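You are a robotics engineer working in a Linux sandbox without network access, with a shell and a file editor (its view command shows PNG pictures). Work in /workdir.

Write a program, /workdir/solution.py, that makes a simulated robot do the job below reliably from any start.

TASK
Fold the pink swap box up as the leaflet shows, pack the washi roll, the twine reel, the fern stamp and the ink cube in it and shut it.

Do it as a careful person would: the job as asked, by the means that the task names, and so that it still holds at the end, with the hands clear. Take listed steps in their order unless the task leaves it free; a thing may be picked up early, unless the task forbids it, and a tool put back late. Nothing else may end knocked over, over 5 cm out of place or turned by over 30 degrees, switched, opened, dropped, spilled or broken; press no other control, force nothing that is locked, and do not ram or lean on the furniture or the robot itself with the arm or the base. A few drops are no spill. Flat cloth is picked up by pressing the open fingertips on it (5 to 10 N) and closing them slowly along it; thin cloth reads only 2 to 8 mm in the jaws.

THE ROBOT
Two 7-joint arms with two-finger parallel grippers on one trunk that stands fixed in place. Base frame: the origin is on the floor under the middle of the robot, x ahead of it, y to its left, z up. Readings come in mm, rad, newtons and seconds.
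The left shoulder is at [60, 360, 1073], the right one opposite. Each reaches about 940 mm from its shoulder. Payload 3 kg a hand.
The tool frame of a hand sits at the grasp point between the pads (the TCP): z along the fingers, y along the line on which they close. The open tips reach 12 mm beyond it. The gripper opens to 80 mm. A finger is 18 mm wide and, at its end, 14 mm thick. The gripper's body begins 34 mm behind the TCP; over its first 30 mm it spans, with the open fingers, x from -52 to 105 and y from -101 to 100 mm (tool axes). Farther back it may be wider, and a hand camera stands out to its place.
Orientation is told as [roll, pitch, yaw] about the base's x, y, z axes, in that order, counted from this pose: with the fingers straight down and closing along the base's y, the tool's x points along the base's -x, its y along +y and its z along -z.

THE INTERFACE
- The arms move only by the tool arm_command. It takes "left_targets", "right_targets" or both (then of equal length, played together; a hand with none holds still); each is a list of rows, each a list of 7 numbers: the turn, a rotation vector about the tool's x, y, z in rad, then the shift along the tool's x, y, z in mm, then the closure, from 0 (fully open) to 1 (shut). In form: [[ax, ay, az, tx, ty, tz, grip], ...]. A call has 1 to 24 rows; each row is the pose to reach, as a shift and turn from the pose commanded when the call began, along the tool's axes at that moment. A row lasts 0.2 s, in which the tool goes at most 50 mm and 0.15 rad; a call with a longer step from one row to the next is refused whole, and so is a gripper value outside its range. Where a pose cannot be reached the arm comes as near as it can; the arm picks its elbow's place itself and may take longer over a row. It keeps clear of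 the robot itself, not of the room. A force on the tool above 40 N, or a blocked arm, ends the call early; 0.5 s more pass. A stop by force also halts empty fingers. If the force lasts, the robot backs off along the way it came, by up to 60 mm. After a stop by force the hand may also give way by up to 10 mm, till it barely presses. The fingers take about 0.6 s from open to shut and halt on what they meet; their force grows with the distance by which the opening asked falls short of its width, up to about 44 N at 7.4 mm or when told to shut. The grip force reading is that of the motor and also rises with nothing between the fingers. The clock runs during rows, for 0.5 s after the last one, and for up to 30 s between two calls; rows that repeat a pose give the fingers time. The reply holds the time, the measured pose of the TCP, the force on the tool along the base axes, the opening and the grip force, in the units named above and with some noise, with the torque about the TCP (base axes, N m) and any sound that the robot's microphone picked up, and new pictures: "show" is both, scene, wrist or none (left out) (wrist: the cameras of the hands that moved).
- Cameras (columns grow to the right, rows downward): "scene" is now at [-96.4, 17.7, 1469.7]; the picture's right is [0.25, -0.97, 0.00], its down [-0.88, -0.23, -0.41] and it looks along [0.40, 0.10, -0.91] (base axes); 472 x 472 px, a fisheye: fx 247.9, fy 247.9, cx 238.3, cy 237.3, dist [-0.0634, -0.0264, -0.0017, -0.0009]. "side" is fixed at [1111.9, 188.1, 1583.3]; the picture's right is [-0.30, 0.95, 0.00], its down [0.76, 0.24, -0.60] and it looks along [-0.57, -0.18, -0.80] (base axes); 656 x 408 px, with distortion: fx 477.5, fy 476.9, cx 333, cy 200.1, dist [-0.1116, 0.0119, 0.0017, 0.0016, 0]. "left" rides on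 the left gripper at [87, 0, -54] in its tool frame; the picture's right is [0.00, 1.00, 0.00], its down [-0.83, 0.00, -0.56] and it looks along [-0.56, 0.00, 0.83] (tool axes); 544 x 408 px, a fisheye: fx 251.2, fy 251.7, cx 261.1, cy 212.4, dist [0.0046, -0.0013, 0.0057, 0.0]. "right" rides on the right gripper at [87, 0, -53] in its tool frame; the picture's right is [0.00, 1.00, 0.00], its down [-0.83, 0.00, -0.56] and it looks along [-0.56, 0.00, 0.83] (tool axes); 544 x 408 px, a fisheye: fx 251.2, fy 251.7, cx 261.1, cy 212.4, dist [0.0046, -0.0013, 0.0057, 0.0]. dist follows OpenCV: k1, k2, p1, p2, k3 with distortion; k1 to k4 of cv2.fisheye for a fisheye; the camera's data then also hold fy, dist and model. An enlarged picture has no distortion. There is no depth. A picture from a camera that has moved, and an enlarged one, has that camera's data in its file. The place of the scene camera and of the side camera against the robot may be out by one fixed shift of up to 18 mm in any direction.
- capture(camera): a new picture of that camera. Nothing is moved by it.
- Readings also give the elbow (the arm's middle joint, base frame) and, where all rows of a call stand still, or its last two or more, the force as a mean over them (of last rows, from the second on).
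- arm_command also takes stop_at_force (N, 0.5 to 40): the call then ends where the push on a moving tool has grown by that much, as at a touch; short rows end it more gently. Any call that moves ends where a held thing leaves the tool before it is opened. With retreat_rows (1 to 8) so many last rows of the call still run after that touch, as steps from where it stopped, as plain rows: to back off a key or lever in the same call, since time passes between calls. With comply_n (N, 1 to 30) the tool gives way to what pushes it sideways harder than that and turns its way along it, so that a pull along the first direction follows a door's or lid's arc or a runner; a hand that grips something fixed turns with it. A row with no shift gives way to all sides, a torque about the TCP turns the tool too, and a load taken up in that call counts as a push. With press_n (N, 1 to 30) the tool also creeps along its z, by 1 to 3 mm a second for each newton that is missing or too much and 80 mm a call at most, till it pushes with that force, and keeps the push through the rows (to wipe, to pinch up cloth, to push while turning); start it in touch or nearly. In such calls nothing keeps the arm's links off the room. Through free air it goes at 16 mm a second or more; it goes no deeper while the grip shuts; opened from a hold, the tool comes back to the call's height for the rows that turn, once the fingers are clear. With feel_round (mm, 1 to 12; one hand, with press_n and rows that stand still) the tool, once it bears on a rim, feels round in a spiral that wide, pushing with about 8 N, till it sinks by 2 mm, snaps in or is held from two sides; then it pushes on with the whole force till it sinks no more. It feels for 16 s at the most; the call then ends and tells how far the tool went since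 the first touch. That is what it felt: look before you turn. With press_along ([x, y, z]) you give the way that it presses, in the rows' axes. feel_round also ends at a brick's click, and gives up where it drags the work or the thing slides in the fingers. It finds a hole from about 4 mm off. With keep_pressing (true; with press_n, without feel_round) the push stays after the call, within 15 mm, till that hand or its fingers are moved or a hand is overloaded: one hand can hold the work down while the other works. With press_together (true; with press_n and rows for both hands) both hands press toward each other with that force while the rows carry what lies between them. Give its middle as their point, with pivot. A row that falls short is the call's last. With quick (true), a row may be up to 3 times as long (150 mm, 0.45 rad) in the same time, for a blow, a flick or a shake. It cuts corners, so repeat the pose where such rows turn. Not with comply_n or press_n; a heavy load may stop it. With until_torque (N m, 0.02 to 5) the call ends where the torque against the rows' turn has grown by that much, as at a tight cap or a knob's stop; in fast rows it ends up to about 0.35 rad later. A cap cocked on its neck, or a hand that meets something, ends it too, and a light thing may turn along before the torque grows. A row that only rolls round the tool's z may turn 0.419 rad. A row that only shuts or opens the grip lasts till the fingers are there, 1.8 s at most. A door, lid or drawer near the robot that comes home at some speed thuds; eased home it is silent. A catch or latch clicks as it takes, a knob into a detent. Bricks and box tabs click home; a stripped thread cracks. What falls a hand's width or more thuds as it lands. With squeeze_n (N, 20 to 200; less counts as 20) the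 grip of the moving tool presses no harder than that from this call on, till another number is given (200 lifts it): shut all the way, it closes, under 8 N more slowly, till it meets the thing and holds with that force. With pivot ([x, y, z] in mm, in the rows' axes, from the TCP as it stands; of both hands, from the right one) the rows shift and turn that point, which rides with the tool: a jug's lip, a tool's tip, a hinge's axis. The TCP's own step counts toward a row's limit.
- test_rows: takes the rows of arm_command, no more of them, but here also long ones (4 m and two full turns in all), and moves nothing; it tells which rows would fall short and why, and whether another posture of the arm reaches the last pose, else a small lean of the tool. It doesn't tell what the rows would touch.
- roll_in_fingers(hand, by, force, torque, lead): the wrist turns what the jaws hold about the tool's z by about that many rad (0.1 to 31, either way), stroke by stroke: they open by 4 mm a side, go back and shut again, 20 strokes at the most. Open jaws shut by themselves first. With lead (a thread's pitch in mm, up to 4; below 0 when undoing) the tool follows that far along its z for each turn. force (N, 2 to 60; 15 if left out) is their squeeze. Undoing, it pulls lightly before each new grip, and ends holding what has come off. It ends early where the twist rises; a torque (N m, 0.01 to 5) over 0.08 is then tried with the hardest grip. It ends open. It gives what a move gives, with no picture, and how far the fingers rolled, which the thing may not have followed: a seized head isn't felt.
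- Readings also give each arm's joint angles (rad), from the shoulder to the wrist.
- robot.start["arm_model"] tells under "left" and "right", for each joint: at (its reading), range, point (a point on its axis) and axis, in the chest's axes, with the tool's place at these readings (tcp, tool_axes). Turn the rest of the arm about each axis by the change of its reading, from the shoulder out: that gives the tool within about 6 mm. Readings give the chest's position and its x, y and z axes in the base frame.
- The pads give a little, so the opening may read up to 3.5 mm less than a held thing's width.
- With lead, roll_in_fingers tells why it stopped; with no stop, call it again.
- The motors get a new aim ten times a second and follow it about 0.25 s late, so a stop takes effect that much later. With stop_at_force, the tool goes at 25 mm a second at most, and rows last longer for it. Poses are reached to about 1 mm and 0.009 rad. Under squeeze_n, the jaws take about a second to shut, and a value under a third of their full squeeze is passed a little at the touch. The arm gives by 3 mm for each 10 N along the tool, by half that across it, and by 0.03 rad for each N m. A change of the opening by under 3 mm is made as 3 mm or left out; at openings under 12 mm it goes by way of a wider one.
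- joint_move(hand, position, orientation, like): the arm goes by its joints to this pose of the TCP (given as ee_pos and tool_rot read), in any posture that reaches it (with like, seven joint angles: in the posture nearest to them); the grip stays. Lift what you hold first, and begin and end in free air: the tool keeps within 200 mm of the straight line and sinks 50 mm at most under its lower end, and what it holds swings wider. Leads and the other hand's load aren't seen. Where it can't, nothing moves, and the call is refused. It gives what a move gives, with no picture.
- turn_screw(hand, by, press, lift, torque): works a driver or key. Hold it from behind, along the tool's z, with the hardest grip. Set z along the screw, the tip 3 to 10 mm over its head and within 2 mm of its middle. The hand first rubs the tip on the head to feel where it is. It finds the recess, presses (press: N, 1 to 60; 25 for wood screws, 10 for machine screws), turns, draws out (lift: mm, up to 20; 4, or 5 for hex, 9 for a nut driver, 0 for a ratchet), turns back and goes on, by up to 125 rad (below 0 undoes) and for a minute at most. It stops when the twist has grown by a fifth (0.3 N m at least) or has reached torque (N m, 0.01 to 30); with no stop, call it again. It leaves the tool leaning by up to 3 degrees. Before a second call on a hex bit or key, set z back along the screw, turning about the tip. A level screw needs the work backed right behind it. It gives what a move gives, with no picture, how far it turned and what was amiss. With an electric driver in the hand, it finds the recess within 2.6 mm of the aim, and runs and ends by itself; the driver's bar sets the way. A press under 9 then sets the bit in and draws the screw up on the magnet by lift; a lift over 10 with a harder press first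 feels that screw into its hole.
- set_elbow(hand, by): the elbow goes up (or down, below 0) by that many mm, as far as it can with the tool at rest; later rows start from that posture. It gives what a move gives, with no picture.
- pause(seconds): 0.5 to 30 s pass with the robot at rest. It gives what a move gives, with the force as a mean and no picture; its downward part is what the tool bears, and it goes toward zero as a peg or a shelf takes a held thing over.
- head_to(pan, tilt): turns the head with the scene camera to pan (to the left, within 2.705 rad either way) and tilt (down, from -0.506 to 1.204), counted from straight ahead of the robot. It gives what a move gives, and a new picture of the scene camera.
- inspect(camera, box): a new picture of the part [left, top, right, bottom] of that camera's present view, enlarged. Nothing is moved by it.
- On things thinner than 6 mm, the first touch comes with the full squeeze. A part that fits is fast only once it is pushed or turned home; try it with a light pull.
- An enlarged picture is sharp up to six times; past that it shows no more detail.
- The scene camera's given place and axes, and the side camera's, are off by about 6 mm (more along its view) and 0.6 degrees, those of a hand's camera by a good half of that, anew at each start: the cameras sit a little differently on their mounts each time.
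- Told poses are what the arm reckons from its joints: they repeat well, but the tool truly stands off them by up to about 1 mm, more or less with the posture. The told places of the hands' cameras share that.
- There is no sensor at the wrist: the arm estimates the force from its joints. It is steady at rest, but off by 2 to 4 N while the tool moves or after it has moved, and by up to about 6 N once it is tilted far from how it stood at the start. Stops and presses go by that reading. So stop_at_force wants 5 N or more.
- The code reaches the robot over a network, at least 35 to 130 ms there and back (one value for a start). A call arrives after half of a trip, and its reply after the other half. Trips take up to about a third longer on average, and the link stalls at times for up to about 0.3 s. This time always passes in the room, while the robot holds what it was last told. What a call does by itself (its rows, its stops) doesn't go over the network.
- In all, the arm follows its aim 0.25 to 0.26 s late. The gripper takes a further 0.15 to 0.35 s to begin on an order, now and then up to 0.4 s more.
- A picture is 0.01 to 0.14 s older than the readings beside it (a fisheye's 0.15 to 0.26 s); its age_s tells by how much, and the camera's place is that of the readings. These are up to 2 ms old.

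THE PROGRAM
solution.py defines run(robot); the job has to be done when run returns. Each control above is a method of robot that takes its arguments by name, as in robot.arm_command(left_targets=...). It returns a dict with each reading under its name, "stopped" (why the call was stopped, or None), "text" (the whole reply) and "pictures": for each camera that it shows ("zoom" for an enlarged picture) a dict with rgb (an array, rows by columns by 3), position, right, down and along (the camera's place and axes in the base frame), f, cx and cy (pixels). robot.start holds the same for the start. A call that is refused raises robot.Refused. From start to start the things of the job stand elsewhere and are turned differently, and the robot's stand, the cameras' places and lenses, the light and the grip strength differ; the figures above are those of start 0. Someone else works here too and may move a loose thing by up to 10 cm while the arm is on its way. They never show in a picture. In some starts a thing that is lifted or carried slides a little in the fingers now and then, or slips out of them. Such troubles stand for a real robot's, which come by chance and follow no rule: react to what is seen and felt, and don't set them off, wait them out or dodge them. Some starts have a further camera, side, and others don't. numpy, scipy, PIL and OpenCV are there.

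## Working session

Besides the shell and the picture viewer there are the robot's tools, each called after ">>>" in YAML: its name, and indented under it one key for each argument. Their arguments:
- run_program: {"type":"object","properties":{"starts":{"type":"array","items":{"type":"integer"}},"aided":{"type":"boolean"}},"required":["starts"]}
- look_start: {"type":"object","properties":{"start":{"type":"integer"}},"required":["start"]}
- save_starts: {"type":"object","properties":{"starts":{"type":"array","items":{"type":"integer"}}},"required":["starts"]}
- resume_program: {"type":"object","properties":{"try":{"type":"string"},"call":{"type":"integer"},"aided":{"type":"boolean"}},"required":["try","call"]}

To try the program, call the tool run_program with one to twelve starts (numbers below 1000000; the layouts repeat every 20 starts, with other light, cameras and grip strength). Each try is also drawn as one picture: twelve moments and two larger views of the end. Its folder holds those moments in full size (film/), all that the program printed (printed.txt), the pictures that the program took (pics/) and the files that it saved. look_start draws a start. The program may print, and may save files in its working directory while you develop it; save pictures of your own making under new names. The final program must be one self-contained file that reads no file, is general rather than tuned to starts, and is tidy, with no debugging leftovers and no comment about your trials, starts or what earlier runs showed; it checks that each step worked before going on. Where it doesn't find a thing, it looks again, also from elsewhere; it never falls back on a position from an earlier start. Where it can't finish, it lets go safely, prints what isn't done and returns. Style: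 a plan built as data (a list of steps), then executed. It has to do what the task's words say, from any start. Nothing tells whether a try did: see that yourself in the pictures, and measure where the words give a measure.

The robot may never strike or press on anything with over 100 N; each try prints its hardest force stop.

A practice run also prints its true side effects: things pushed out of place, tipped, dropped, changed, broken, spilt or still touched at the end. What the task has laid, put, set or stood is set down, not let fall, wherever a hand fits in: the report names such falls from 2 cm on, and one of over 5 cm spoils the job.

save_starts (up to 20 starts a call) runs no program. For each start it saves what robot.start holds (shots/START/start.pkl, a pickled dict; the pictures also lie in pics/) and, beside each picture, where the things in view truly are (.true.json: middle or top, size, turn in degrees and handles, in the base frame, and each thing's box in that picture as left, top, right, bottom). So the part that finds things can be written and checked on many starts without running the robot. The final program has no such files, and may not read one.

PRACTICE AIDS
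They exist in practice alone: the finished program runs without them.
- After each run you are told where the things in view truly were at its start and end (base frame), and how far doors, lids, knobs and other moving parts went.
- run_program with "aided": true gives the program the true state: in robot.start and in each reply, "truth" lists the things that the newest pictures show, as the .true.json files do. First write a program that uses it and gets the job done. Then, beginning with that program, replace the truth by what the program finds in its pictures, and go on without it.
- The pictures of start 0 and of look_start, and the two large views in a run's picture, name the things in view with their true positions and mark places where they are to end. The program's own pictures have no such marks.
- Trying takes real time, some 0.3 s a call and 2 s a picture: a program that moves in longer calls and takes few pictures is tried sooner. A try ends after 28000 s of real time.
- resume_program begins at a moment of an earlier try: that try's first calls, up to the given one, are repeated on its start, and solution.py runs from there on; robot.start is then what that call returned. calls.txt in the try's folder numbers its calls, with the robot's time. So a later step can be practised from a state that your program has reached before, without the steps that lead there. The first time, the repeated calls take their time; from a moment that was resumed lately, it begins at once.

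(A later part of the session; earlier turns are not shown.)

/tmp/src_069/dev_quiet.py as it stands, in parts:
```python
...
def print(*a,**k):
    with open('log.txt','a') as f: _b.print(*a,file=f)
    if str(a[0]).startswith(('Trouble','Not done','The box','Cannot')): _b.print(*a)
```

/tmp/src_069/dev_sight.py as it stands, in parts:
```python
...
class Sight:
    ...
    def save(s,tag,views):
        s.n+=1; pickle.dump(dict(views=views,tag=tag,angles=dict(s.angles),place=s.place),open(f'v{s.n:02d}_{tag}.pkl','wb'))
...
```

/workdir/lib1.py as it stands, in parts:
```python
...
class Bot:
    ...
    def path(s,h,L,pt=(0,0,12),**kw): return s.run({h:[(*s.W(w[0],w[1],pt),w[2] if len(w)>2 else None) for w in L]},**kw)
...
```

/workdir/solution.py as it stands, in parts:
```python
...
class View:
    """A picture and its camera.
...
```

```bash
cd /workdir; ls; ls runs/069_start1007 runs/069_start1007/pics; cat runs/069_start1007/printed.txt; cat runs/069_start1007/calls.txt | head -80
```

```text
__pycache__
arm.py
fake.py
lay.py
lib0.py
lib1.py
mk.sh
mkd.sh
mkf.sh
mkr.py
my
pics
pp.sh
pr.sh
runs
sheet.py
shots
solution.py
src
srch.py
srch2.py
srch3.py
start0
steps1.py
steps2.py
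steps3.py
steps4.py
steps5.py
steps6.py
t1.py
t2.py
viz.py
vl.py
vs.py
runs/069_start1007:
calls.txt
film
film.png
pics
printed.txt
solution.py

runs/069_start1007/pics:
000_left.json
000_left.png
000_right.json
000_right.png
000_scene.json
000_scene.png
000_side.json
000_side.png
001_scene.json
001_scene.png
003_right.json
003_right.png
005_left.json
005_left.png
009_left.json
009_left.png
012_left.json
012_left.png
014_right.json
014_right.png
018_right.json
018_right.png
021_right.json
021_right.png
022_zoom.json
022_zoom.png
027_zoom.json
027_zoom.png
029_scene.json
029_scene.png
032_right.json
032_right.png
036_left.json
036_left.png
040_left.json
040_left.png
043_left.json
043_left.png
045_right.json
045_right.png
049_right.json
049_right.png
052_right.json
052_right.png
053_zoom.json
053_zoom.png
058_zoom.json
058_zoom.png
060_scene.json
060_scene.png
063_right.json
063_right.png
067_left.json
067_left.png
071_left.json
071_left.png
074_left.json
074_left.png
076_right.json
076_right.png
080_right.json
080_right.png
082_right.json
082_right.png
083_zoom.json
083_zoom.png
088_zoom.json
088_zoom.png
Trouble in "find the blank and the table": the box has been moved
Trouble in "find the blank and the table": the box has been moved
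Trouble in "find the blank and the table": the box has been moved
Not done: find the blank and the table; find the goods; fold the far side up; fold the near side up; fold the front ears in; fold the back ears in; square the sides; raise the front wall; roll the front wall over; press its tabs home; raise the back wall; fold the far wing in; fold the tuck in; fold the near wing in; pack the washi roll; pack the twine reel; pack the fern stamp; pack the ink cube; slide the box into place; press the front wall level again; bring the lid over, wings inside; shut the lid, tuck inside
1 1.2 s head_to
2 3.6 s arm_command
3 3.6 s capture
4 5.0 s arm_command
5 5.1 s capture
6 10.5 s arm_command
7 11.9 s arm_command
8 11.9 s capture
9 15.6 s arm_command
10 15.6 s capture
11 18.0 s arm_command
12 18.1 s capture
13 23.5 s arm_command
14 24.9 s arm_command
15 25.0 s capture
16 28.6 s arm_command
17 28.6 s capture
18 28.7 s inspect
19 31.5 s arm_command
20 35.3 s arm_command
21 36.6 s arm_command
22 36.7 s inspect
23 38.3 s arm_command
24 39.4 s head_to
25 40.7 s arm_command
26 43.1 s arm_command
27 43.2 s capture
28 44.2 s arm_command
29 45.4 s arm_command
30 45.4 s capture
31 50.8 s arm_command
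32 52.2 s arm_command
33 52.3 s capture
34 55.9 s arm_command
35 56.0 s capture
36 58.1 s arm_command
37 58.2 s capture
38 63.6 s arm_command
39 65.0 s arm_command
40 65.0 s capture
41 68.7 s arm_command
42 68.7 s capture
43 68.8 s inspect
44 71.7 s arm_command
45 75.5 s arm_command
46 76.8 s arm_command
47 76.9 s inspect
48 78.5 s arm_command
49 79.6 s head_to
50 80.7 s arm_command
51 83.1 s arm_command
52 83.2 s capture
53 84.2 s arm_command
54 85.3 s arm_command
55 85.4 s capture
56 90.8 s arm_command
57 92.2 s arm_command
58 92.2 s capture
59 95.9 s arm_command
60 95.9 s capture
61 98.1 s arm_command
62 98.2 s capture
63 103.6 s arm_command
64 105.0 s arm_command
65 105.0 s capture
66 108.6 s arm_command
67 108.7 s capture
68 108.8 s inspect
69 111.6 s arm_command
70 115.4 s arm_command
71 116.8 s arm_command
72 116.8 s inspect
73 118.4 s arm_command
```

```bash
cd /workdir; cat src/4b_sight.py
```

```text
def search_blank(views, table, middle, half, step):
    """The x, y and yaw at which the flat blank covers most pink, and the share of it that is pink."""
    middle = vec(*middle[:2], table + CARD)
    tops = np.array([view.from_above(np.where(view.hidden, np.nan, view.pink), middle, half, step) for view in views])
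    pink = (np.nansum(tops, axis=0) / np.maximum(np.isfinite(tops).sum(axis=0), 1)).astype(np.float32)
    grid = np.arange(-round(312 / step), round(312 / step) + 1) * step
    best = (-1.0, None)
    for yaw in span(-60, 60, step / 2):
        flat = np.dstack(np.meshgrid(grid, grid)) @ turn(z=yaw)[:2, :2] + FLAT_ORIGIN
        mask = np.minimum(cv2.remap(FLAT_BLANK, flat.astype(np.float32), None, cv2.INTER_NEAREST), 1)
        _, share, _, spot = cv2.minMaxLoc(cv2.filter2D(pink, -1, mask / mask.sum(), borderType=cv2.BORDER_CONSTANT))
        if share > best[0]:
            best = share, vec(*middle[:2] + vec(*spot) * step - half, yaw)
    return best[::-1]


def track_box(views, table, guesses, loose):
    """The state of the box that explains the pictures best, and the share of its edges that fit."""
    unit = np.eye(len(guesses[0]))
    creases = [3 + CREASES.index(name) for name in loose]

    def moves(mm, degrees=0):
        shifts = [unit[0] * mm, unit[1] * mm, unit[2] * mm / 3, (unit[2] + unit[0]) * mm / 3]
        bends = [unit[k] for k in creases] + [unit[k] - unit[k + 1] for k in creases if k + 1 in creases]
        return shifts + [bend * degrees for bend in bends if degrees]

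    def rough(state):
        return overlap(views, Shape(state, table))

    def fine(state):
        doubt = min(np.minimum(abs(state - guess)[creases], 30).sum() for guess in guesses)
        return likeness(views, Shape(state, table)) - 3 * doubt

    def scan(score, state, step):
        for k in creases:
            trials = [state + unit[k] * (angle - state[k]) for angle in span(-36, 135, step)]
            state = max([state] + trials, key=score)
        return state

    def approach(guess):
        state = climb(rough, guess, moves(18) + moves(6) + moves(2))
        return climb(fine, scan(fine, state, 9), moves(2, 5))

    state = max(map(approach, guesses), key=fine)
    state = climb(fine, scan(fine, state, 4.5), moves(1, 2))
    spread = np.r_[3, 3, 1, np.full(len(CREASES), 1.0)]
    spread[creases] = 3
    state, shares = fit_edges(views, state, spread, lambda numbers: Shape(numbers, table), (3, 2))
    return state, np.median(shares)


def find_edge(views, table, place):
    """A point and the yaw of the table's near edge: the line of strongest colour step before the blank."""
    half = 330
    middle, offsets = vec(place[0] - 250, place[1] - 40, table), np.arange(-half, half + 1)
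    total, count = np.zeros((2, len(offsets), len(offsets)), np.float32)
    for view in views:
        top = np.log(view.from_above(view.rgb, middle, half) + 20)
        step = np.tanh(2 * np.linalg.norm(np.roll(top, -2, axis=1) - np.roll(top, 2, axis=1), axis=2))
        card = cv2.dilate((view.from_above(view.pink, middle, half) > 0).astype(np.uint8), np.ones((11, 11)))
        usable = np.isfinite(step) & (card == 0) & (middle[0] + offsets < view.position[0] - 10)
        total += np.where(usable, step, 0)
        count += usable
    best = 0.0, None, None
    for yaw in span(-12, 12, 0.25):
        shear = np.array([[1, np.tan(np.radians(yaw)), -half * np.tan(np.radians(yaw))], [0, 1, 0]])
        sums, counts = (cv2.warpAffine(image, shear, image.shape).sum(axis=0) for image in (total, count))
        line = np.convolve(sums / (counts + 150), (1, 2, 3, 2, 1), 'same') / 9 * (abs(offsets) < 160)
        if line.max() > best[0]:
            best = line.max(), middle[:2] + (offsets[line.argmax()], 0), yaw
    if best[0] < 0.25:
        raise Trouble("the table's edge is not to be seen")
    return best[1:]


# ---------------------------------------------------------------------------------------------- what is known

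CAMERAS = HANDS + ('scene',)
USUAL_TABLE_HEIGHT = 750.0                  # only where the search begins
GOOD_MATCH = 0.62                           # of an item with its looks
GOOD_SHARE = 0.4                            # of the box's edges found in a picture


class Sight:
    """What the cameras have told of the table, the box and the goods."""

    def __init__(self, robot, arms):
        self.robot, self.arms = robot, arms
        self.mounts = dict.fromkeys(CAMERAS, np.zeros(6))
        self.window = None                  # the part of the scene camera's picture that is enlarged
        self.last_scene = None
        self.table = USUAL_TABLE_HEIGHT
        self.edge_point = self.edge_yaw = self.tray_end = None
        self.place = None                   # x, y and yaw of the box's floor
        self.angles = dict.fromkeys(CREASES, 0.0)
        self.spots = {}

    def edge_at(self, y):
        return self.edge_point[0] - (y - self.edge_point[1]) * np.tan(np.radians(self.edge_yaw))

    def in_box_frame(self, points):
        return (points[..., :2] - self.place[:2]) @ turn(z=self.place[2])[:2, :2]

    def ground_at(self, point):
        return BOX_PINK if np.all(abs(self.in_box_frame(point)) < (FLOOR_X, FLOOR_Y)) else (0, 0, 0)

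    def shift_box(self, place):
        """Takes the box to be at a new place, and with it what stands in it."""
        for name, spot in self.spots.items():
            local = self.in_box_frame(spot.foot)
            if np.all(abs(local) < (FLOOR_X, FLOOR_Y)):
                foot = vec(*place[:2] + turn(z=place[2])[:2, :2] @ local, spot.foot[2])
                self.spots[name] = Spot(foot, spot.yaw + place[2] - self.place[2])
        self.place = place

    def view(self, camera):
        if camera in HANDS:
            picture = self.robot.capture(camera=camera)['pictures'][camera]
            blinds = gripper_blinds(self.arms.measured(camera))
        else:
            picture = self.robot.inspect(camera=camera, box=self.window)['pictures']['zoom']
            blinds = [disc for hand in HANDS
                      for disc in arm_blinds(self.arms.measured(hand), self.arms.elbow(hand), picture)]
        return View(picture, camera, self.mounts[camera], blinds)

    def spot_blank(self):
        """Finds the blank roughly, turning the head as needed, and picks the window round the work."""
        for pan, tilt in ((0.2, 0.95), (0.7, 0.95), (-0.4, 0.95), (0.2, 0.6)):
            view = View(self.robot.head_to(pan=pan, tilt=tilt)['pictures']['scene'], 'scene', np.zeros(6))
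            place, share = search_blank([view], self.table, (650, 0), 700, 5)
            if share > 0.2:
                break
        else:
            raise Trouble('the pink blank is not to be seen')
        self.place = place
        corners = view.project(np.array([(place[0] + x, y, self.table) for x in (-290, 170)
                                         for y in (min(place[1], 60) - 200, max(place[1], 200) + 340)]))
        self.window = [int(v) for corner in (corners.min(axis=0), corners.max(axis=0))
                       for v in np.clip(corner, 0, view.rgb.shape[1::-1])]

    def calibrate(self, views, table_is_felt=False):
        """Fits the blank's place, the table's height and the cameras' mounts to views of the flat blank."""
        def build(numbers):
            self.mounts = dict(zip(CAMERAS, numbers[4:].reshape(-1, 6)))
            for view in views:
                view.remount(self.mounts[view.camera])
            return Shape(np.r_[numbers[:3], np.zeros(len(CREASES))], numbers[3])

        numbers = np.r_[self.place, self.table, np.zeros(6 * len(CAMERAS))]
        spread = np.r_[20, 20, 10, 0.01 if table_is_felt else 20, [3, 3, 3, 0.4, 0.4, 0.4] * 2, 12, 12, 12, 1, 1, 1]
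        close = [view for view in views if view.camera in HANDS]
        if not table_is_felt:
            numbers[:3], _ = search_blank(close, self.table, self.place, 450, 3)
        unit = np.eye(len(numbers))
        moves = [unit[k] * size for size in (6, 2) for k in range(3 if table_is_felt else 4)]
        numbers = climb(lambda trial: overlap(close, build(trial)), numbers, moves)
        moves = [unit[k] * size for size in (6, 2) for k in (-6, -5, -4)]
        numbers = climb(lambda trial: overlap([v for v in views if v not in close], build(trial)), numbers, moves)
        numbers, shares = fit_edges(views, numbers, spread, build)
        if min(shares) < GOOD_SHARE:
            raise Trouble('the pictures do not agree on where the blank lies')
        self.place, self.table = numbers[:3], numbers[3]
        self.last_scene = views[-1]

    def find_box(self, loose, expected):
        """Updates the box's place and the loose creases, given the angles aimed at. Returns whether it is seen."""
        views = [self.view(camera) for camera in CAMERAS]
        guesses = [np.r_[self.place, list(angles.values())] for angles in (self.angles, self.angles | expected)]
        state, share = track_box(views, self.table, guesses, loose)
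        if share < GOOD_SHARE:
            return False
        self.shift_box(state[:3])
        self.angles = dict(zip(CREASES, state[3:]))
        self.last_scene = views[-1]
        return True

    def check_box_stayed(self):
        """Makes sure that no pink has turned up where the last look showed none."""
        before, now = self.last_scene, self.view('scene')
        possible = cv2.dilate(((before.pink > -0.3) | before.hidden).astype(np.uint8), np.ones((9, 9)))
        stray = cv2.erode(((now.pink > 0.6) & (possible == 0)).astype(np.uint8), np.ones((2, 2))).sum()
        if stray > 200:
            raise Trouble('the box has been moved')

    def find_goods(self, view, items, middle, half, least=GOOD_MATCH):
        """Notes where these items stand, as far as the view shows them. Returns the names of those found."""
        fits = {item.name: find_item(view, item, self.table, middle, half, self.ground_at) for item in items}
        found = {name: spot for name, (score, spot) in fits.items() if score > least}
        self.spots.update(found)
        return set(found)
```

```bash
cd /workdir; python3 -c "
from PIL import Image
a=[Image.open(f'runs/069_start1007/pics/{n}_zoom.png') for n in ('022','027','053','058')]
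print([i.size for i in a])
w,h=a[0].size
o=Image.new('RGB',(2*w,2*h))
for k,i in enumerate(a): o.paste(i,((k%2)*w,(k//2)*h))
o.save('my/z1007.png')
"; cat src/4a_view.py; grep -n "before_touching\|check_box_stayed" src/*.py
```

```text
[(472, 472), (472, 472), (472, 472), (472, 472)]
# ---------------------------------------------------------------------------------------------- pictures

def read(image, pixels):
    """The image's values at sub-pixel places; NaN outside it."""
    flat = pixels.reshape(-1, pixels.shape[-2], 2).astype(np.float32)
    values = cv2.remap(image, flat, None, cv2.INTER_LINEAR, borderValue=(np.nan,) * 4)
    return values.reshape(pixels.shape[:-1] + image.shape[2:])


def gripper_blinds(tool):
    """Outlines of what an open gripper hides from its own camera."""
    return [tool.position + np.array([(10, y, z) for y in span(y0, y1, 10)]
                                     + [(10, y, -60) for y in span(y1, y0, 10)]) @ tool.axes.T
            for y0, y1, z in ((-95, -30, 17), (30, 95, 17), (-250, 250, -27))]


def arm_blinds(tool, elbow, picture):
    """Discs that cover a hand and its forearm in a picture from afar."""
    balls = [(tool.position + tool.axes @ point, radius) for point, radius in (
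        ((0, -46, -12), 30), ((0, 46, -12), 30), ((0, -60, -70), 55), ((0, 60, -70), 55), ((80, 0, -65), 45),
        ((0, 0, -80), 65), ((0, 0, -130), 65), ((0, 0, -170), 70))]
    wrist = tool.position - WRIST * tool.axes[:, 2]
    balls += [(point, 85) for point in np.linspace(wrist, elbow, 12)]
    ring = np.outer(cos(span(0, 360, 20)), picture['right']) + np.outer(sin(span(0, 360, 20)), picture['down'])
    return [point + radius * ring for point, radius in balls]


class View:
    """A picture and its camera.

    The mount is a shift and a turn that correct the camera's told place. The blinds outline what the robot hides.
    """

    def __init__(self, picture, camera, mount, blinds=()):
        self.camera, self.picture = camera, picture
        self.told_axes = np.array([picture[axis] for axis in ('right', 'down', 'along')], float)
        self.remount(mount)
        self.rgb = picture['rgb'].astype(np.float32)
        self.hidden = hidden = self._unlit() | (self.cover(blinds) > 0)
        red, green, blue = cv2.split(self.rgb)
        light, chroma = red + green + blue, red + blue - 2 * green
        lit = ~hidden & (light > np.median(light[~hidden]) * 0.6)
        chroma -= light * np.percentile(chroma[lit] / light[lit], 35)
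        self.pink = np.clip(cv2.GaussianBlur(chroma / (light + 60), (0, 0), 0.8) / 0.06 - 1.2, -1, 1) * ~hidden
        self.chroma = np.where(hidden, np.nan, cv2.GaussianBlur(chroma, (0, 0), 0.6)).astype(np.float32)
        self.shade = np.where(hidden, np.nan, cv2.GaussianBlur(np.log(light + 40), (0, 0), 0.6)).astype(np.float32)
        self.rgb[hidden] = np.nan

    def remount(self, mount):
        self.position = vec(*self.picture['position']) + mount[:3] @ self.told_axes
        self.axes = turn(*mount[3:]) @ self.told_axes

    def _unlit(self):
        """The pixels that lie outside the lens's circle."""
        dark = (cv2.blur(self.rgb.max(axis=2), (5, 5)) < 12).astype(np.uint8)
        rows, columns = np.indices(dark.shape)
        off_axis = np.hypot(columns - self.picture['cx'], rows - self.picture['cy']) / self.picture['f']
        return (cv2.dilate(dark, np.ones((11, 11))) > 0) & (off_axis > 0.85)

    def project(self, points):
        local = (points - self.position) @ self.axes.T
        aside = np.hypot(local[..., 0], local[..., 1]) + 1e-9
        angle = np.arctan2(aside, local[..., 2])
        if self.picture.get('model') == 'fisheye':
            bent = angle * np.polyval([*self.picture['dist'][3::-1], 1], np.minimum(angle, 1.3) ** 2)
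        else:
            bent = np.tan(np.minimum(angle, 1.3))
        focal = self.picture['f'], self.picture.get('fy', self.picture['f'])
        middle = self.picture['cx'], self.picture['cy']
        return local[..., :2] * (bent / aside)[..., None] * focal + middle

    def cover(self, outlines):
        """A mask of the pixels inside any of these outlines."""
        mask = np.zeros(self.rgb.shape[:2], np.uint8)
        for outline in outlines:
            cv2.fillPoly(mask, [np.round(self.project(outline) * 16).astype(np.int32)], 1, shift=4)
        return mask

    def from_above(self, image, middle, half, step=1.0):
        """What the image shows of a level square round a point; rows run along y, columns along x."""
        x, y = np.meshgrid(*[np.arange(-half, half + step / 2, step)] * 2)
        return read(image, self.project(middle + np.dstack((x, y, 0 * x))))


# ---------------------------------------------------------------------------------------------- the box in pictures

FLAT_ORIGIN = vec(120, 175)


def draw_flat_blank():
    """The number of the panel, counted from 1, at each millimetre of the flat blank."""
    flat = np.zeros((484, 241), np.uint8)
    for number, panel in enumerate(PANELS.values(), 1):
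        cv2.fillPoly(flat, [np.round(np.array(panel.outline) + FLAT_ORIGIN).astype(np.int32)], number)
    return flat


def trace_rims():
    """Points along the panels' outlines: their panel, place and outward direction on the flat blank."""
    rows = []
    for number, panel in enumerate(PANELS.values()):
        corners = np.array(panel.outline, float)
        sense = np.sign(cv2.contourArea(corners.astype(np.float32), True))
        for a, b in zip(corners, np.roll(corners, -1, axis=0)):
            count = max(1, round(np.linalg.norm(b - a) / 5))
            outward = sense * vec(b[1] - a[1], a[0] - b[0]) / np.linalg.norm(b - a)
            rows += [(number, *a + (b - a) * (k + 0.5) / count, 0, *outward, 0) for k in range(count)]
    rows = np.array(rows)
    return rows[:, 0].astype(int), rows[:, 1:4], rows[:, 4:]


FLAT_BLANK = draw_flat_blank()
RIM_PANEL, RIM_POINT, RIM_OUTWARD = trace_rims()
CREASES = list(PANELS)[1:]


def is_cut(panel, point, outward):
    """Whether the outline is a cut edge at this point, and not a crease."""
    name = list(PANELS)[panel]
    column, row = np.round((point + 1.8 * outward)[:2] + FLAT_ORIGIN).astype(int)
    beyond = list(PANELS)[FLAT_BLANK[row, column] - 1] if FLAT_BLANK[row, column] else ''
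    return not beyond or name != PANELS[beyond].parent and beyond != PANELS[name].parent


RIM_IS_CUT = np.array([is_cut(*rim) for rim in zip(RIM_PANEL, RIM_POINT, RIM_OUTWARD)])


class Shape:
    """The box at a state: x, y and yaw of its floor, then the angles of its creases."""

    def __init__(self, state, table):
        frames = {'floor': (turn(z=state[2]), vec(*state[:2], table + CARD / 2))}
        for name, angle in zip(CREASES, state[3:]):
            panel = PANELS[name]
            axes, origin = frames[panel.parent]
            folded = axes @ turn(*vec(*panel.axis) * angle)
            frames[name] = folded, origin + (axes - folded)[:, :2] @ panel.hinge
        self.axes, self.origins = map(np.array, zip(*frames.values()))
        angles = dict(zip(CREASES, state[3:]))
        self.covered = np.array([name.endswith('ear') and angles[name.split()[1] + ' wall'] > 75
                                 for name in PANELS])[RIM_PANEL]
        self.outward = np.einsum('nij,nj->ni', self.axes[RIM_PANEL], RIM_OUTWARD)
        self.middle_rim = np.einsum('nij,nj->ni', self.axes[RIM_PANEL], RIM_POINT) + self.origins[RIM_PANEL]

    def rim(self, view):
        """The outlines of the pink: the faces turned to the camera, and the cuts along the flutes."""
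        normals = self.axes[:, :, 2]
        facing = np.tanh(((view.position - self.origins) * normals).sum(axis=1) / 10)
        cut_shown = np.clip(((view.position - self.middle_rim) * self.outward).sum(axis=1) / 10, 0, 1)
        depth = CARD * (0.5 - cut_shown * RIM_IS_CUT * RIM_OUTWARD[:, 1] ** 2)
        return self.middle_rim + (normals * facing[:, None])[RIM_PANEL] * depth[:, None]

    def cover(self, view):
        return view.cover(np.split(self.rim(view), np.flatnonzero(np.diff(RIM_PANEL)) + 1))

    def first_hit(self, view, points):
        """How far before each point its line of sight first meets card; -inf where it meets none."""
        eye = np.einsum('pji,pj->pi', self.axes, view.position - self.origins)[:, None]
        rays = (points - view.position) @ self.axes
        share = -eye[..., 2] / (rays[..., 2] + 1e-9)
        spot = np.clip(eye[..., :2] + share[..., None] * rays[..., :2] + FLAT_ORIGIN + 0.5,
                       0, vec(*FLAT_BLANK.shape[::-1]) - 1).astype(int)
        met = (FLAT_BLANK[spot[..., 1], spot[..., 0]] == np.arange(1, len(PANELS) + 1)[:, None]) & (share > 0)
        return (1 - np.where(met, share, np.inf).min(axis=0)) * np.linalg.norm(points - view.position, axis=1)

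    def edges(self, view):
        """The rim as the camera sees it."""
        rim = self.rim(view)
        along = np.cross(self.axes[RIM_PANEL, :, 2], self.outward)
        sight = (rim - view.position) / np.linalg.norm(rim - view.position, axis=1, keepdims=True)
        across = np.cross(along, sight)
        across *= np.sign((across * self.outward).sum(axis=1, keepdims=True)) / np.linalg.norm(
            across, axis=1, keepdims=True)
        pixels = view.project(rim)
        tangent, beyond = view.project(rim + along) - pixels, view.project(rim + across) - pixels
        normal = tangent[:, ::-1] * (1, -1)
        normal *= np.sign((normal * beyond).sum(axis=1, keepdims=True)) / np.linalg.norm(normal, axis=1, keepdims=True)
        face_on = abs((self.axes[RIM_PANEL, :, 2] * sight).sum(axis=1)) > 0.12
        seen = (self.first_hit(view, rim) < 3) & face_on & ~self.covered
        skyline = seen & np.isinf(self.first_hit(view, rim + 3.5 * across))
        cut_shown = seen & RIM_IS_CUT & ((self.outward * sight).sum(axis=1) < -0.45)
        return Edges(pixels, normal, np.linalg.norm(tangent, axis=1), seen & RIM_IS_CUT, skyline, cut_shown)


class Edges(NamedTuple):
    pixels: np.ndarray
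    normal: np.ndarray                      # in the picture, away from the panel
    scale: np.ndarray                       # pixels for each millimetre along the edge
    cut: np.ndarray                         # a cut edge that nothing hides
    skyline: np.ndarray                     # an edge with no card behind it
    cut_shown: np.ndarray                   # a cut edge whose grey flutes face the camera

    def profiles(self, image, which, offsets):
        return read(image, self.pixels[which, None] + offsets[:, None] * self.normal[which, None])


def overlap(views, shape):
    """Pink pixels less other pixels under the shape."""
    return sum(float((view.pink * shape.cover(view)).sum()) for view in views)


def likeness(views, shape):
    """The overlap, plus a reward where a cut edge inside the outline lies on an edge of the picture."""
    total = overlap(views, shape)
    for view in views:
        edges = shape.edges(view)
        which = edges.cut & ~edges.skyline
        if which.any():
            inner, on, outer = edges.profiles(view.chroma, which, vec(-1.3, 0.8, 3)).T
            step = np.diff(edges.profiles(view.shade, which, vec(-1.5, 1.8)))[:, 0]
            flutes = (np.minimum(inner, outer) - on) / (inner + 20) / 0.08
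            evidence = np.clip(np.maximum(flutes, abs(step) / 0.2), 0, 1) - 0.35
            total += 15 * np.nansum(evidence * edges.scale[which])
    return total


def climb(score, state, moves):
    """Takes whichever of the moves raises the score, until none does."""
    best, improved = score(state), True
    while improved:
        improved = False
        for move in moves:
            for way in (move, -move):
                while (value := score(state + way)) > best:
                    state, best, improved = state + way, value, True
    return state


def match_edges(view, shape, reach):
    """Looks across each edge of the shape for the place where the pink ends."""
    edges = shape.edges(view)
    which = np.flatnonzero(edges.skyline | edges.cut_shown)
    offsets = np.arange(-reach - 1.5, reach + 1.6, 0.5)
    chroma = edges.profiles(view.chroma, which, offsets)
    fall = np.nan_to_num(chroma[:, :-4] - chroma[:, 4:])
    best = fall[:, 1:-1].argmax(axis=1) + 1
    before, peak, after = (fall[np.arange(len(best)), best + k] for k in (-1, 0, 1))
    found = np.isfinite(chroma).all(axis=1) & (peak > np.maximum(before, after)) & (
        peak > np.where(edges.skyline[which], 0.25, 0.12) * np.maximum(np.nan_to_num(chroma).max(axis=1), 50))
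    offset = offsets[best + 2] + 0.25 * (before - after) / np.minimum(before - 2 * peak + after, -1e-6)
    normal = edges.normal[which]
    share = found.sum() / max(np.isfinite(chroma).all(axis=1).sum(), 40)
    return which[found], normal[found], ((edges.pixels[which] * normal).sum(axis=1) + offset)[found], share


def fit_edges(views, start, spread, build, reaches=(7, 4, 2.5, 2)):
    """Refines the numbers from which build makes a shape. Returns them, and the share of edges that fit."""
    numbers = start
    for reach in reaches:
        shape = build(numbers)
        matches = [match_edges(view, shape, reach) for view in views]

        def misfit(steps):
            shape = build(start + steps * spread)
            off = np.concatenate([(view.project(shape.rim(view)[which]) * normal).sum(axis=1) - place
                                  for view, (which, normal, place, _) in zip(views, matches)])
            soft = reach / 4
            return np.concatenate((np.sign(off) * soft * np.sqrt(np.log1p((off / soft) ** 2)), steps))

        numbers = start + least_squares(misfit, (numbers - start) / spread, diff_step=None, max_nfev=8).x * spread
    build(numbers)
    return numbers, [match[3] for match in matches]


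src/4b_sight.py:177:    def check_box_stayed(self):
src/5_job.py:55:    def before_touching(self):
src/5_job.py:57:            self.sight.check_box_stayed()
src/5_job.py:64:        self.before_touching()
src/5_job.py:230:    job.before_touching()
src/5_job.py:467:    job.before_touching()
src/5_job.py:562:    job.before_touching()
src/5_job.py:707:    job.before_touching()
```

View /workdir/my/z1007.png

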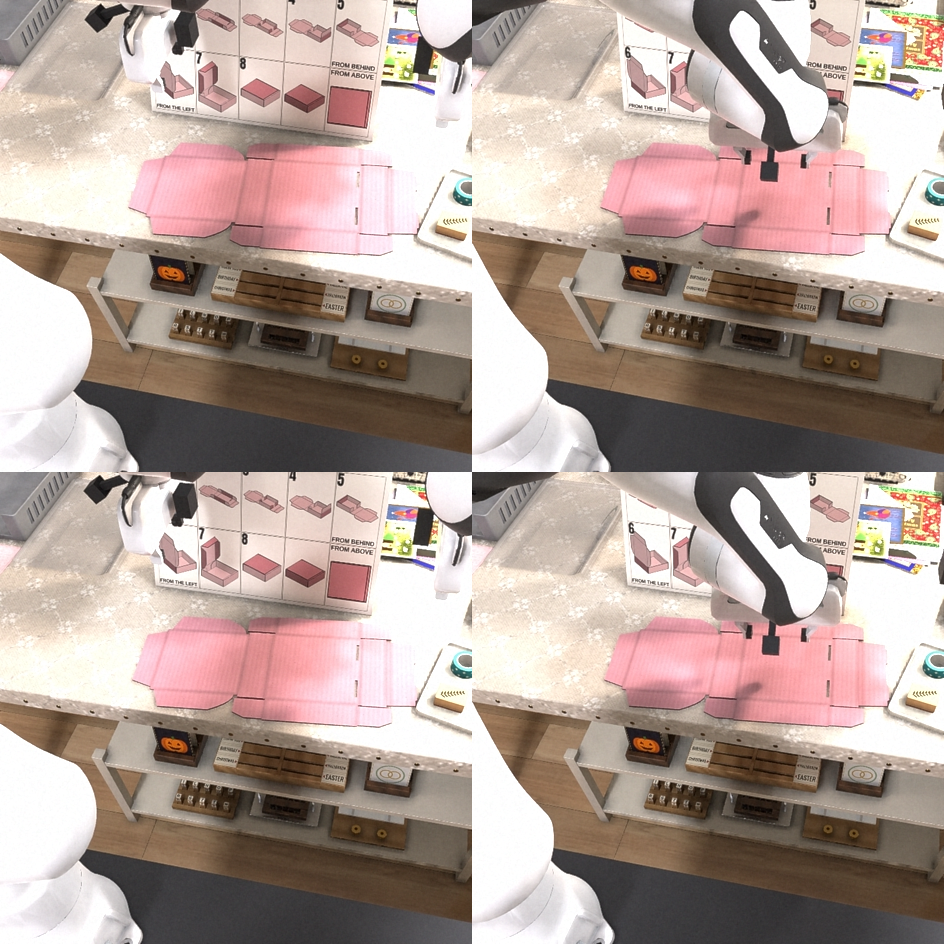

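```bash
cd /workdir; sed -n 1,260p src/5_job.py
```

```text
# ---------------------------------------------------------------------------------------------- the job

CRUISE = 150                                # fingertips this high over the table clear the open box
SHORTEST_REACH = 480                        # nearer than this the left wrist cannot turn to the box


class Station(NamedTuple):
    """Where the box's middle should stand for a part of the work."""
    x: float                                # what suits the arms best
    y: float
    depth: tuple                            # least and greatest distance from the table's edge
    room: float                             # least distance from the tray


STATIONS = {
    'blank': Station(0, 170, (40, 40), 205),
    'ears': Station(SHORTEST_REACH, 170, (40, 122), 205),
    'lid': Station(0, 60, (42, 42), 105),
    'wing': Station(520, 60, (42, 82), 98),
    'goods': Station(520, 60, (82, 130), 98),
    'shutting': Station(520, 148, (82, 130), 170),
}


class Job:
    """What is known of the scene, and moves that are given in the box frame."""

    def __init__(self, robot):
        self.arms = Arms(robot)
        self.sight = Sight(robot, self.arms)
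        self.attempt = 0
        self.untouched = False              # whether the hands have left the box alone since the last look
        self.holder = 'left'                # the hand that last pinned the card
        self.seated = False                 # whether the rolled wall has been pressed down firmly

    @property
    def angle(self):
        return self.sight.angles

    def pose(self, point, axes, by=TIP, width=None, place=None):
        """The pose that puts the tool's point `by` at a point of the box frame."""
        x, y, yaw = self.sight.place if place is None else place
        frame = turn(z=yaw)
        return Pose(vec(x, y, self.sight.table) + frame @ (vec(*point) - axes @ by), frame @ axes, width)

    def go(self, hand, point, axes, by=TIP, width=None, **options):
        return self.arms.go(hand, self.pose(point, axes, by, width), **options)

    def fly(self, hand, point, axes, by=TIP, width=None, height=CRUISE):
        self.arms.fly(hand, self.pose(point, axes, by, width), self.sight.table + height)

    def rise(self, hand, height=CRUISE):
        self.arms.rise(hand, self.sight.table + height)

    def before_touching(self):
        if self.untouched:
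            self.sight.check_box_stayed()
        self.untouched = False

    def press(self, hand, point, axes, newtons, width, by=TIP, keep=True, doubt=6):
        """Comes down on the card at a point, whose height is known within doubt, and pins it there."""
        point = vec(*point)
        self.fly(hand, point + 55 * UP, axes, by, width)
        self.before_touching()
        self.go(hand, point + doubt * UP, axes, by, step=15)
        self.go(hand, point - doubt * UP, axes, by, step=2, stop_at_force=6)
        self.arms.bear(hand, newtons, keep)
        self.holder = hand
        off = self.arms.measured(hand).position[2] - self.pose(point, axes, by).position[2]
        if abs(off) > doubt or self.arms.force(hand)[2] < newtons / 3:
            raise Trouble('the card is not where the hand was to hold it')

    def pin_end(self, hand, newtons):
        """Pins the wall that still lies flat at this hand's end of the floor, leaning away from the other hand."""
        sy = 1 if hand == 'left' else -1
        self.press(hand, (12, 103 * sy, 6), attitude(-90 * sy, 0, 25 * sy), newtons, 60)

    def stand_back(self, height=CRUISE + 10):
        """Takes the hands to where their cameras see the whole box, one from each end."""
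        inward = max(0.0, SHORTEST_REACH - self.sight.place[0])
        posts = {'left': self.pose((inward, 240, height), attitude(-90), width=FULL_OPENING),
                 'right': self.pose((0, -180, height), attitude(90), width=FULL_OPENING)}
        for hand in HANDS:
            self.rise(hand)
        for hand in sorted(HANDS, key=lambda h: np.linalg.norm(self.arms.aim[h].position - posts[OTHER[h]].position)):
            self.arms.fly(hand, posts[hand], self.sight.table + CRUISE)
        for hand in HANDS:
            self.arms.swing_elbow(hand)

    def look(self, loose, expected):
        """Finds the box anew, and the angles of the creases that may have moved."""
        for height in (CRUISE + 10, CRUISE + 60, CRUISE + 110):
            try:
                self.stand_back(height)
            except Trouble as trouble:
                print(f'Trouble in standing back: {trouble}')
                self.let_go()
                continue
            if self.sight.find_box(loose, expected):
                self.untouched = True
                return
        raise Trouble('the box is not to be seen')

    def let_go(self):
        """Sets down what is carried and frees both hands, the one that pins the card last."""
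        for hand in (OTHER[self.holder], self.holder):
            try:
                self.arms.settle(hand)
                if hand == 'right' and self.arms.carrying:
                    self.arms.carrying = False
                    above = self.arms.aim[hand].tip[2] - self.sight.table
                    self.arms.go(hand, self.arms.aim[hand].raised(3 - above), stop_at_force=6)
                if 4 < self.arms.opening(hand) < 50:
                    self.arms.jaws(hand, self.arms.opening(hand) + 10, squeeze_n=200)
                self.rise(hand)
            except Trouble as trouble:
                print(f'The {hand} hand could not rise: {trouble}')
                self.arms.swing_elbow(hand, slack=np.inf)

    def station(self, name):
        """Where on the table the box has to stand for a part of the work, as x, y and yaw."""
        station = STATIONS[name]
        y = max(station.y, self.sight.tray_end + station.room)
        edge = self.sight.edge_at(y)
        return vec(np.clip(station.x, edge + station.depth[0], edge + station.depth[1]), y, self.sight.edge_yaw)

    def knows_table(self):
        return self.sight.edge_point is not None

    def knows_goods(self):
        return self.sight.tray_end is not None

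    def stands_at(self, name, slack=1.0):
        """Whether the box is near enough to a station; slack widens what is allowed."""
        return bool(np.all(abs(self.sight.place - self.station(name)) < slack * vec(5, 14, 2.5)))

    def within_reach(self, name):
        return self.sight.place[0] > min(self.station(name)[0], SHORTEST_REACH) - 15 and self.stands_at(name, 4)

    def strip_depth(self):
        """How far from the table's edge the middle of the front strip's end lies."""
        x, y, _ = self.pose((0, -170, 0), FINGERS_DOWN).position
        return x - self.sight.edge_at(y)

    def overhangs(self, name):
        return self.angle['front wall'] > 20 or 28 < self.strip_depth() < 49 and self.stands_at(name, 2)

    def strip_is_creased(self):
        return self.angle['wall top'] + self.angle['inner wall'] > 28

    def tabs_are_home(self):
        return self.seated and self.arms.clicks > 0

    def back_is_creased(self):
        return self.angle['back wall'] + self.angle['lid'] > 6

    def holds(self, item):
        off = self.sight.in_box_frame(self.sight.spots[item.name].foot) - item.slot
        return bool(np.linalg.norm(off) < 9)


def survey(job):
    """Finds the blank and the table, trues the cameras on the blank and feels the table's height."""
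    sight, arms = job.sight, job.arms
    sight.spot_blank()
    middle = vec(np.clip(sight.place[0], 520, 590), np.clip(sight.place[1], 60, 170), 0)
    views = []
    for hand, point, axes in (('right', (-60, -300, 200), attitude(45)),
                              ('left', (0, 60, 200), attitude(0)),
                              ('left', (60, 80, 200), attitude(180)),
                              ('left', (30, 240, 180), attitude(-90)),
                              ('right', (0, -100, 200), attitude(0)),
                              ('right', (0, -60, 200), attitude(180, -15, 0)),
                              ('right', (30, -180, 180), attitude(90))):
        arms.fly(hand, job.pose(point, axes, width=FULL_OPENING, place=middle), sight.table + 180)
        views.append(sight.view(hand))
    views.append(sight.view('scene'))
    sight.calibrate(views)
    job.untouched = True
    job.fly('right', (0, -260, CRUISE), attitude(90))
    job.press('left', (10, 20, CARD), attitude(0), 10, FULL_OPENING, keep=False, doubt=25)
    sight.table = arms.measured('left').tip[2] - CARD - 0.3
    sight.calibrate(views, table_is_felt=True)
    sight.edge_point, sight.edge_yaw = find_edge(views[:-1], sight.table, sight.place)
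    job.stand_back()


def search_for(job, items):
    """Looks down on the table from one place after another until all these goods have been seen."""
    sight, missing = job.sight, {item.name for item in items}
    places = [sight.spots[name].foot[:2] for name in missing if name in sight.spots][:1]
    places += [(sight.edge_at(y) + depth, y) for y, depth in
               ((-170, 120), (-40, 120), (-300, 120), (80, 100), (-170, 190), (-420, 120))]
    for x, y in places:
        job.arms.fly('right', Pose(vec(x, y - 20, sight.table + 170), attitude(90), FULL_OPENING),
                     sight.table + CRUISE)
        missing -= sight.find_goods(sight.view('right'), [item for item in items if item.name in missing], (x, y), 128)
        if not missing:
            return
    raise Trouble('not to be seen: ' + ', '.join(sorted(missing)))


def find_tray(job):
    """Finds the goods; their square tells how far the tray reaches toward the box."""
    search_for(job, ITEMS)
    y = np.array([spot.foot[1] for spot in job.sight.spots.values()])
    job.sight.tray_end = y.mean() + np.clip((y.max() - y.mean()) / GOODS_HALF, 1, 1.42) * TRAY_HALF


def drag_blank(job, station):
    """Slides the blank under the open fingertips of both hands, or of the left where the right is too far."""
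    arms, before = job.arms, job.sight.place.copy()
    way = job.station(station) - before
    if way[0] < -60:
        way[0] += 15                        # a long way toward the table's edge ends short of it
    way *= 1.12                             # the card lags behind the fingers
    holds = {'left': ((10, 150, CARD), attitude(0), FULL_OPENING), 'right': ((12, -102, CARD), attitude(90), 60)}
    if not all(reaches('right', job.pose(*holds['right'][:2], place=place)) for place in (before, before + way)):
        holds, way[2] = {'left': ((10, 20, CARD), attitude(0), FULL_OPENING)}, 0
    for hand, (point, axes, width) in holds.items():
        job.press(hand, point, axes, 10, width, keep=False)
    shares = np.linspace(0, 1, 5)[1:]
    arms.move({hand: [arms.aim[hand].turned(turn(z=way[2] * share), vec(*before[:2], 0)).shifted(*way[:2] * share)
                      for share in shares] for hand in holds}, step=6, swing=1.7)
    job.sight.shift_box(before + way / 1.12)


def grip_front_wall(job):
    job.fly('right', (0, FRONT_MIDDLE, 70), attitude(180), width=30)
    job.before_touching()
    if not job.go('right', (0, FRONT_MIDDLE, 24), attitude(180), stop_at_force=10):
        raise Trouble('the fingers did not pass the front wall')
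    job.arms.jaws('right', 0, squeeze_n=30)
    if not 6 < job.arms.opening('right') < 14:
        raise Trouble('the front wall is not in the jaws')


def free_front_wall(job):
    job.seated = False                      # handling lifts the inner wall a little
    job.arms.jaws('right', 28, squeeze_n=200)
    job.rise('right')


def move_box(job, station):
    """Slides the box by its front wall."""
    goal = job.station(station)
    grip_front_wall(job)
    job.arms.go('right', job.pose((0, FRONT_MIDDLE, 24), attitude(180), place=goal), step=15, swing=3, dwell=1)
    job.sight.shift_box(goal)
    free_front_wall(job)


def against(hinge, outward, angle, reach, axes):
    """Where the shut fingers' tip stands while they bear on a flap's outside, reach from its crease."""
    outward = vec(*outward, 0)
    normal = outward * sin(angle) - UP * cos(angle)
    inward = -normal @ axes
    corner = np.tanh(inward / 0.1) * (FINGER_WIDTH / 2 - 1, FINGER_THICKNESS - 1, 0) - UP + inward
    along = np.cross(outward, UP)
    offset = axes @ corner
```

```bash
cd /workdir; cat > /tmp/st.py <<'E'
import sys,json,numpy as np,cv2
sys.path.insert(0,'/workdir')
import solution as S
from PIL import Image
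def load(p):
    d=json.load(open(p+'.json')); d['rgb']=np.array(Image.open(p+'.png').convert('RGB')); return d
a=S.View(load('runs/069_start1007/pics/022_zoom'),'scene',np.zeros(6))
b=S.View(load('runs/069_start1007/pics/027_zoom'),'scene',np.zeros(6))
possible = cv2.dilate(((a.pink > -0.3) | a.hidden).astype(np.uint8), np.ones((9, 9)))
stray = cv2.erode(((b.pink > 0.6) & (possible == 0)).astype(np.uint8), np.ones((2, 2)))
print(stray.sum())
o=b.picture['rgb'].copy(); o[stray>0]=(0,0,255)
g=lambda v: np.dstack([((v.pink+1)*127).astype(np.uint8)]*3)
Image.fromarray(np.hstack([g(a),g(b),o])).save('my/z1007b.png')
E
python3 /tmp/st.py
```

```text
895
```

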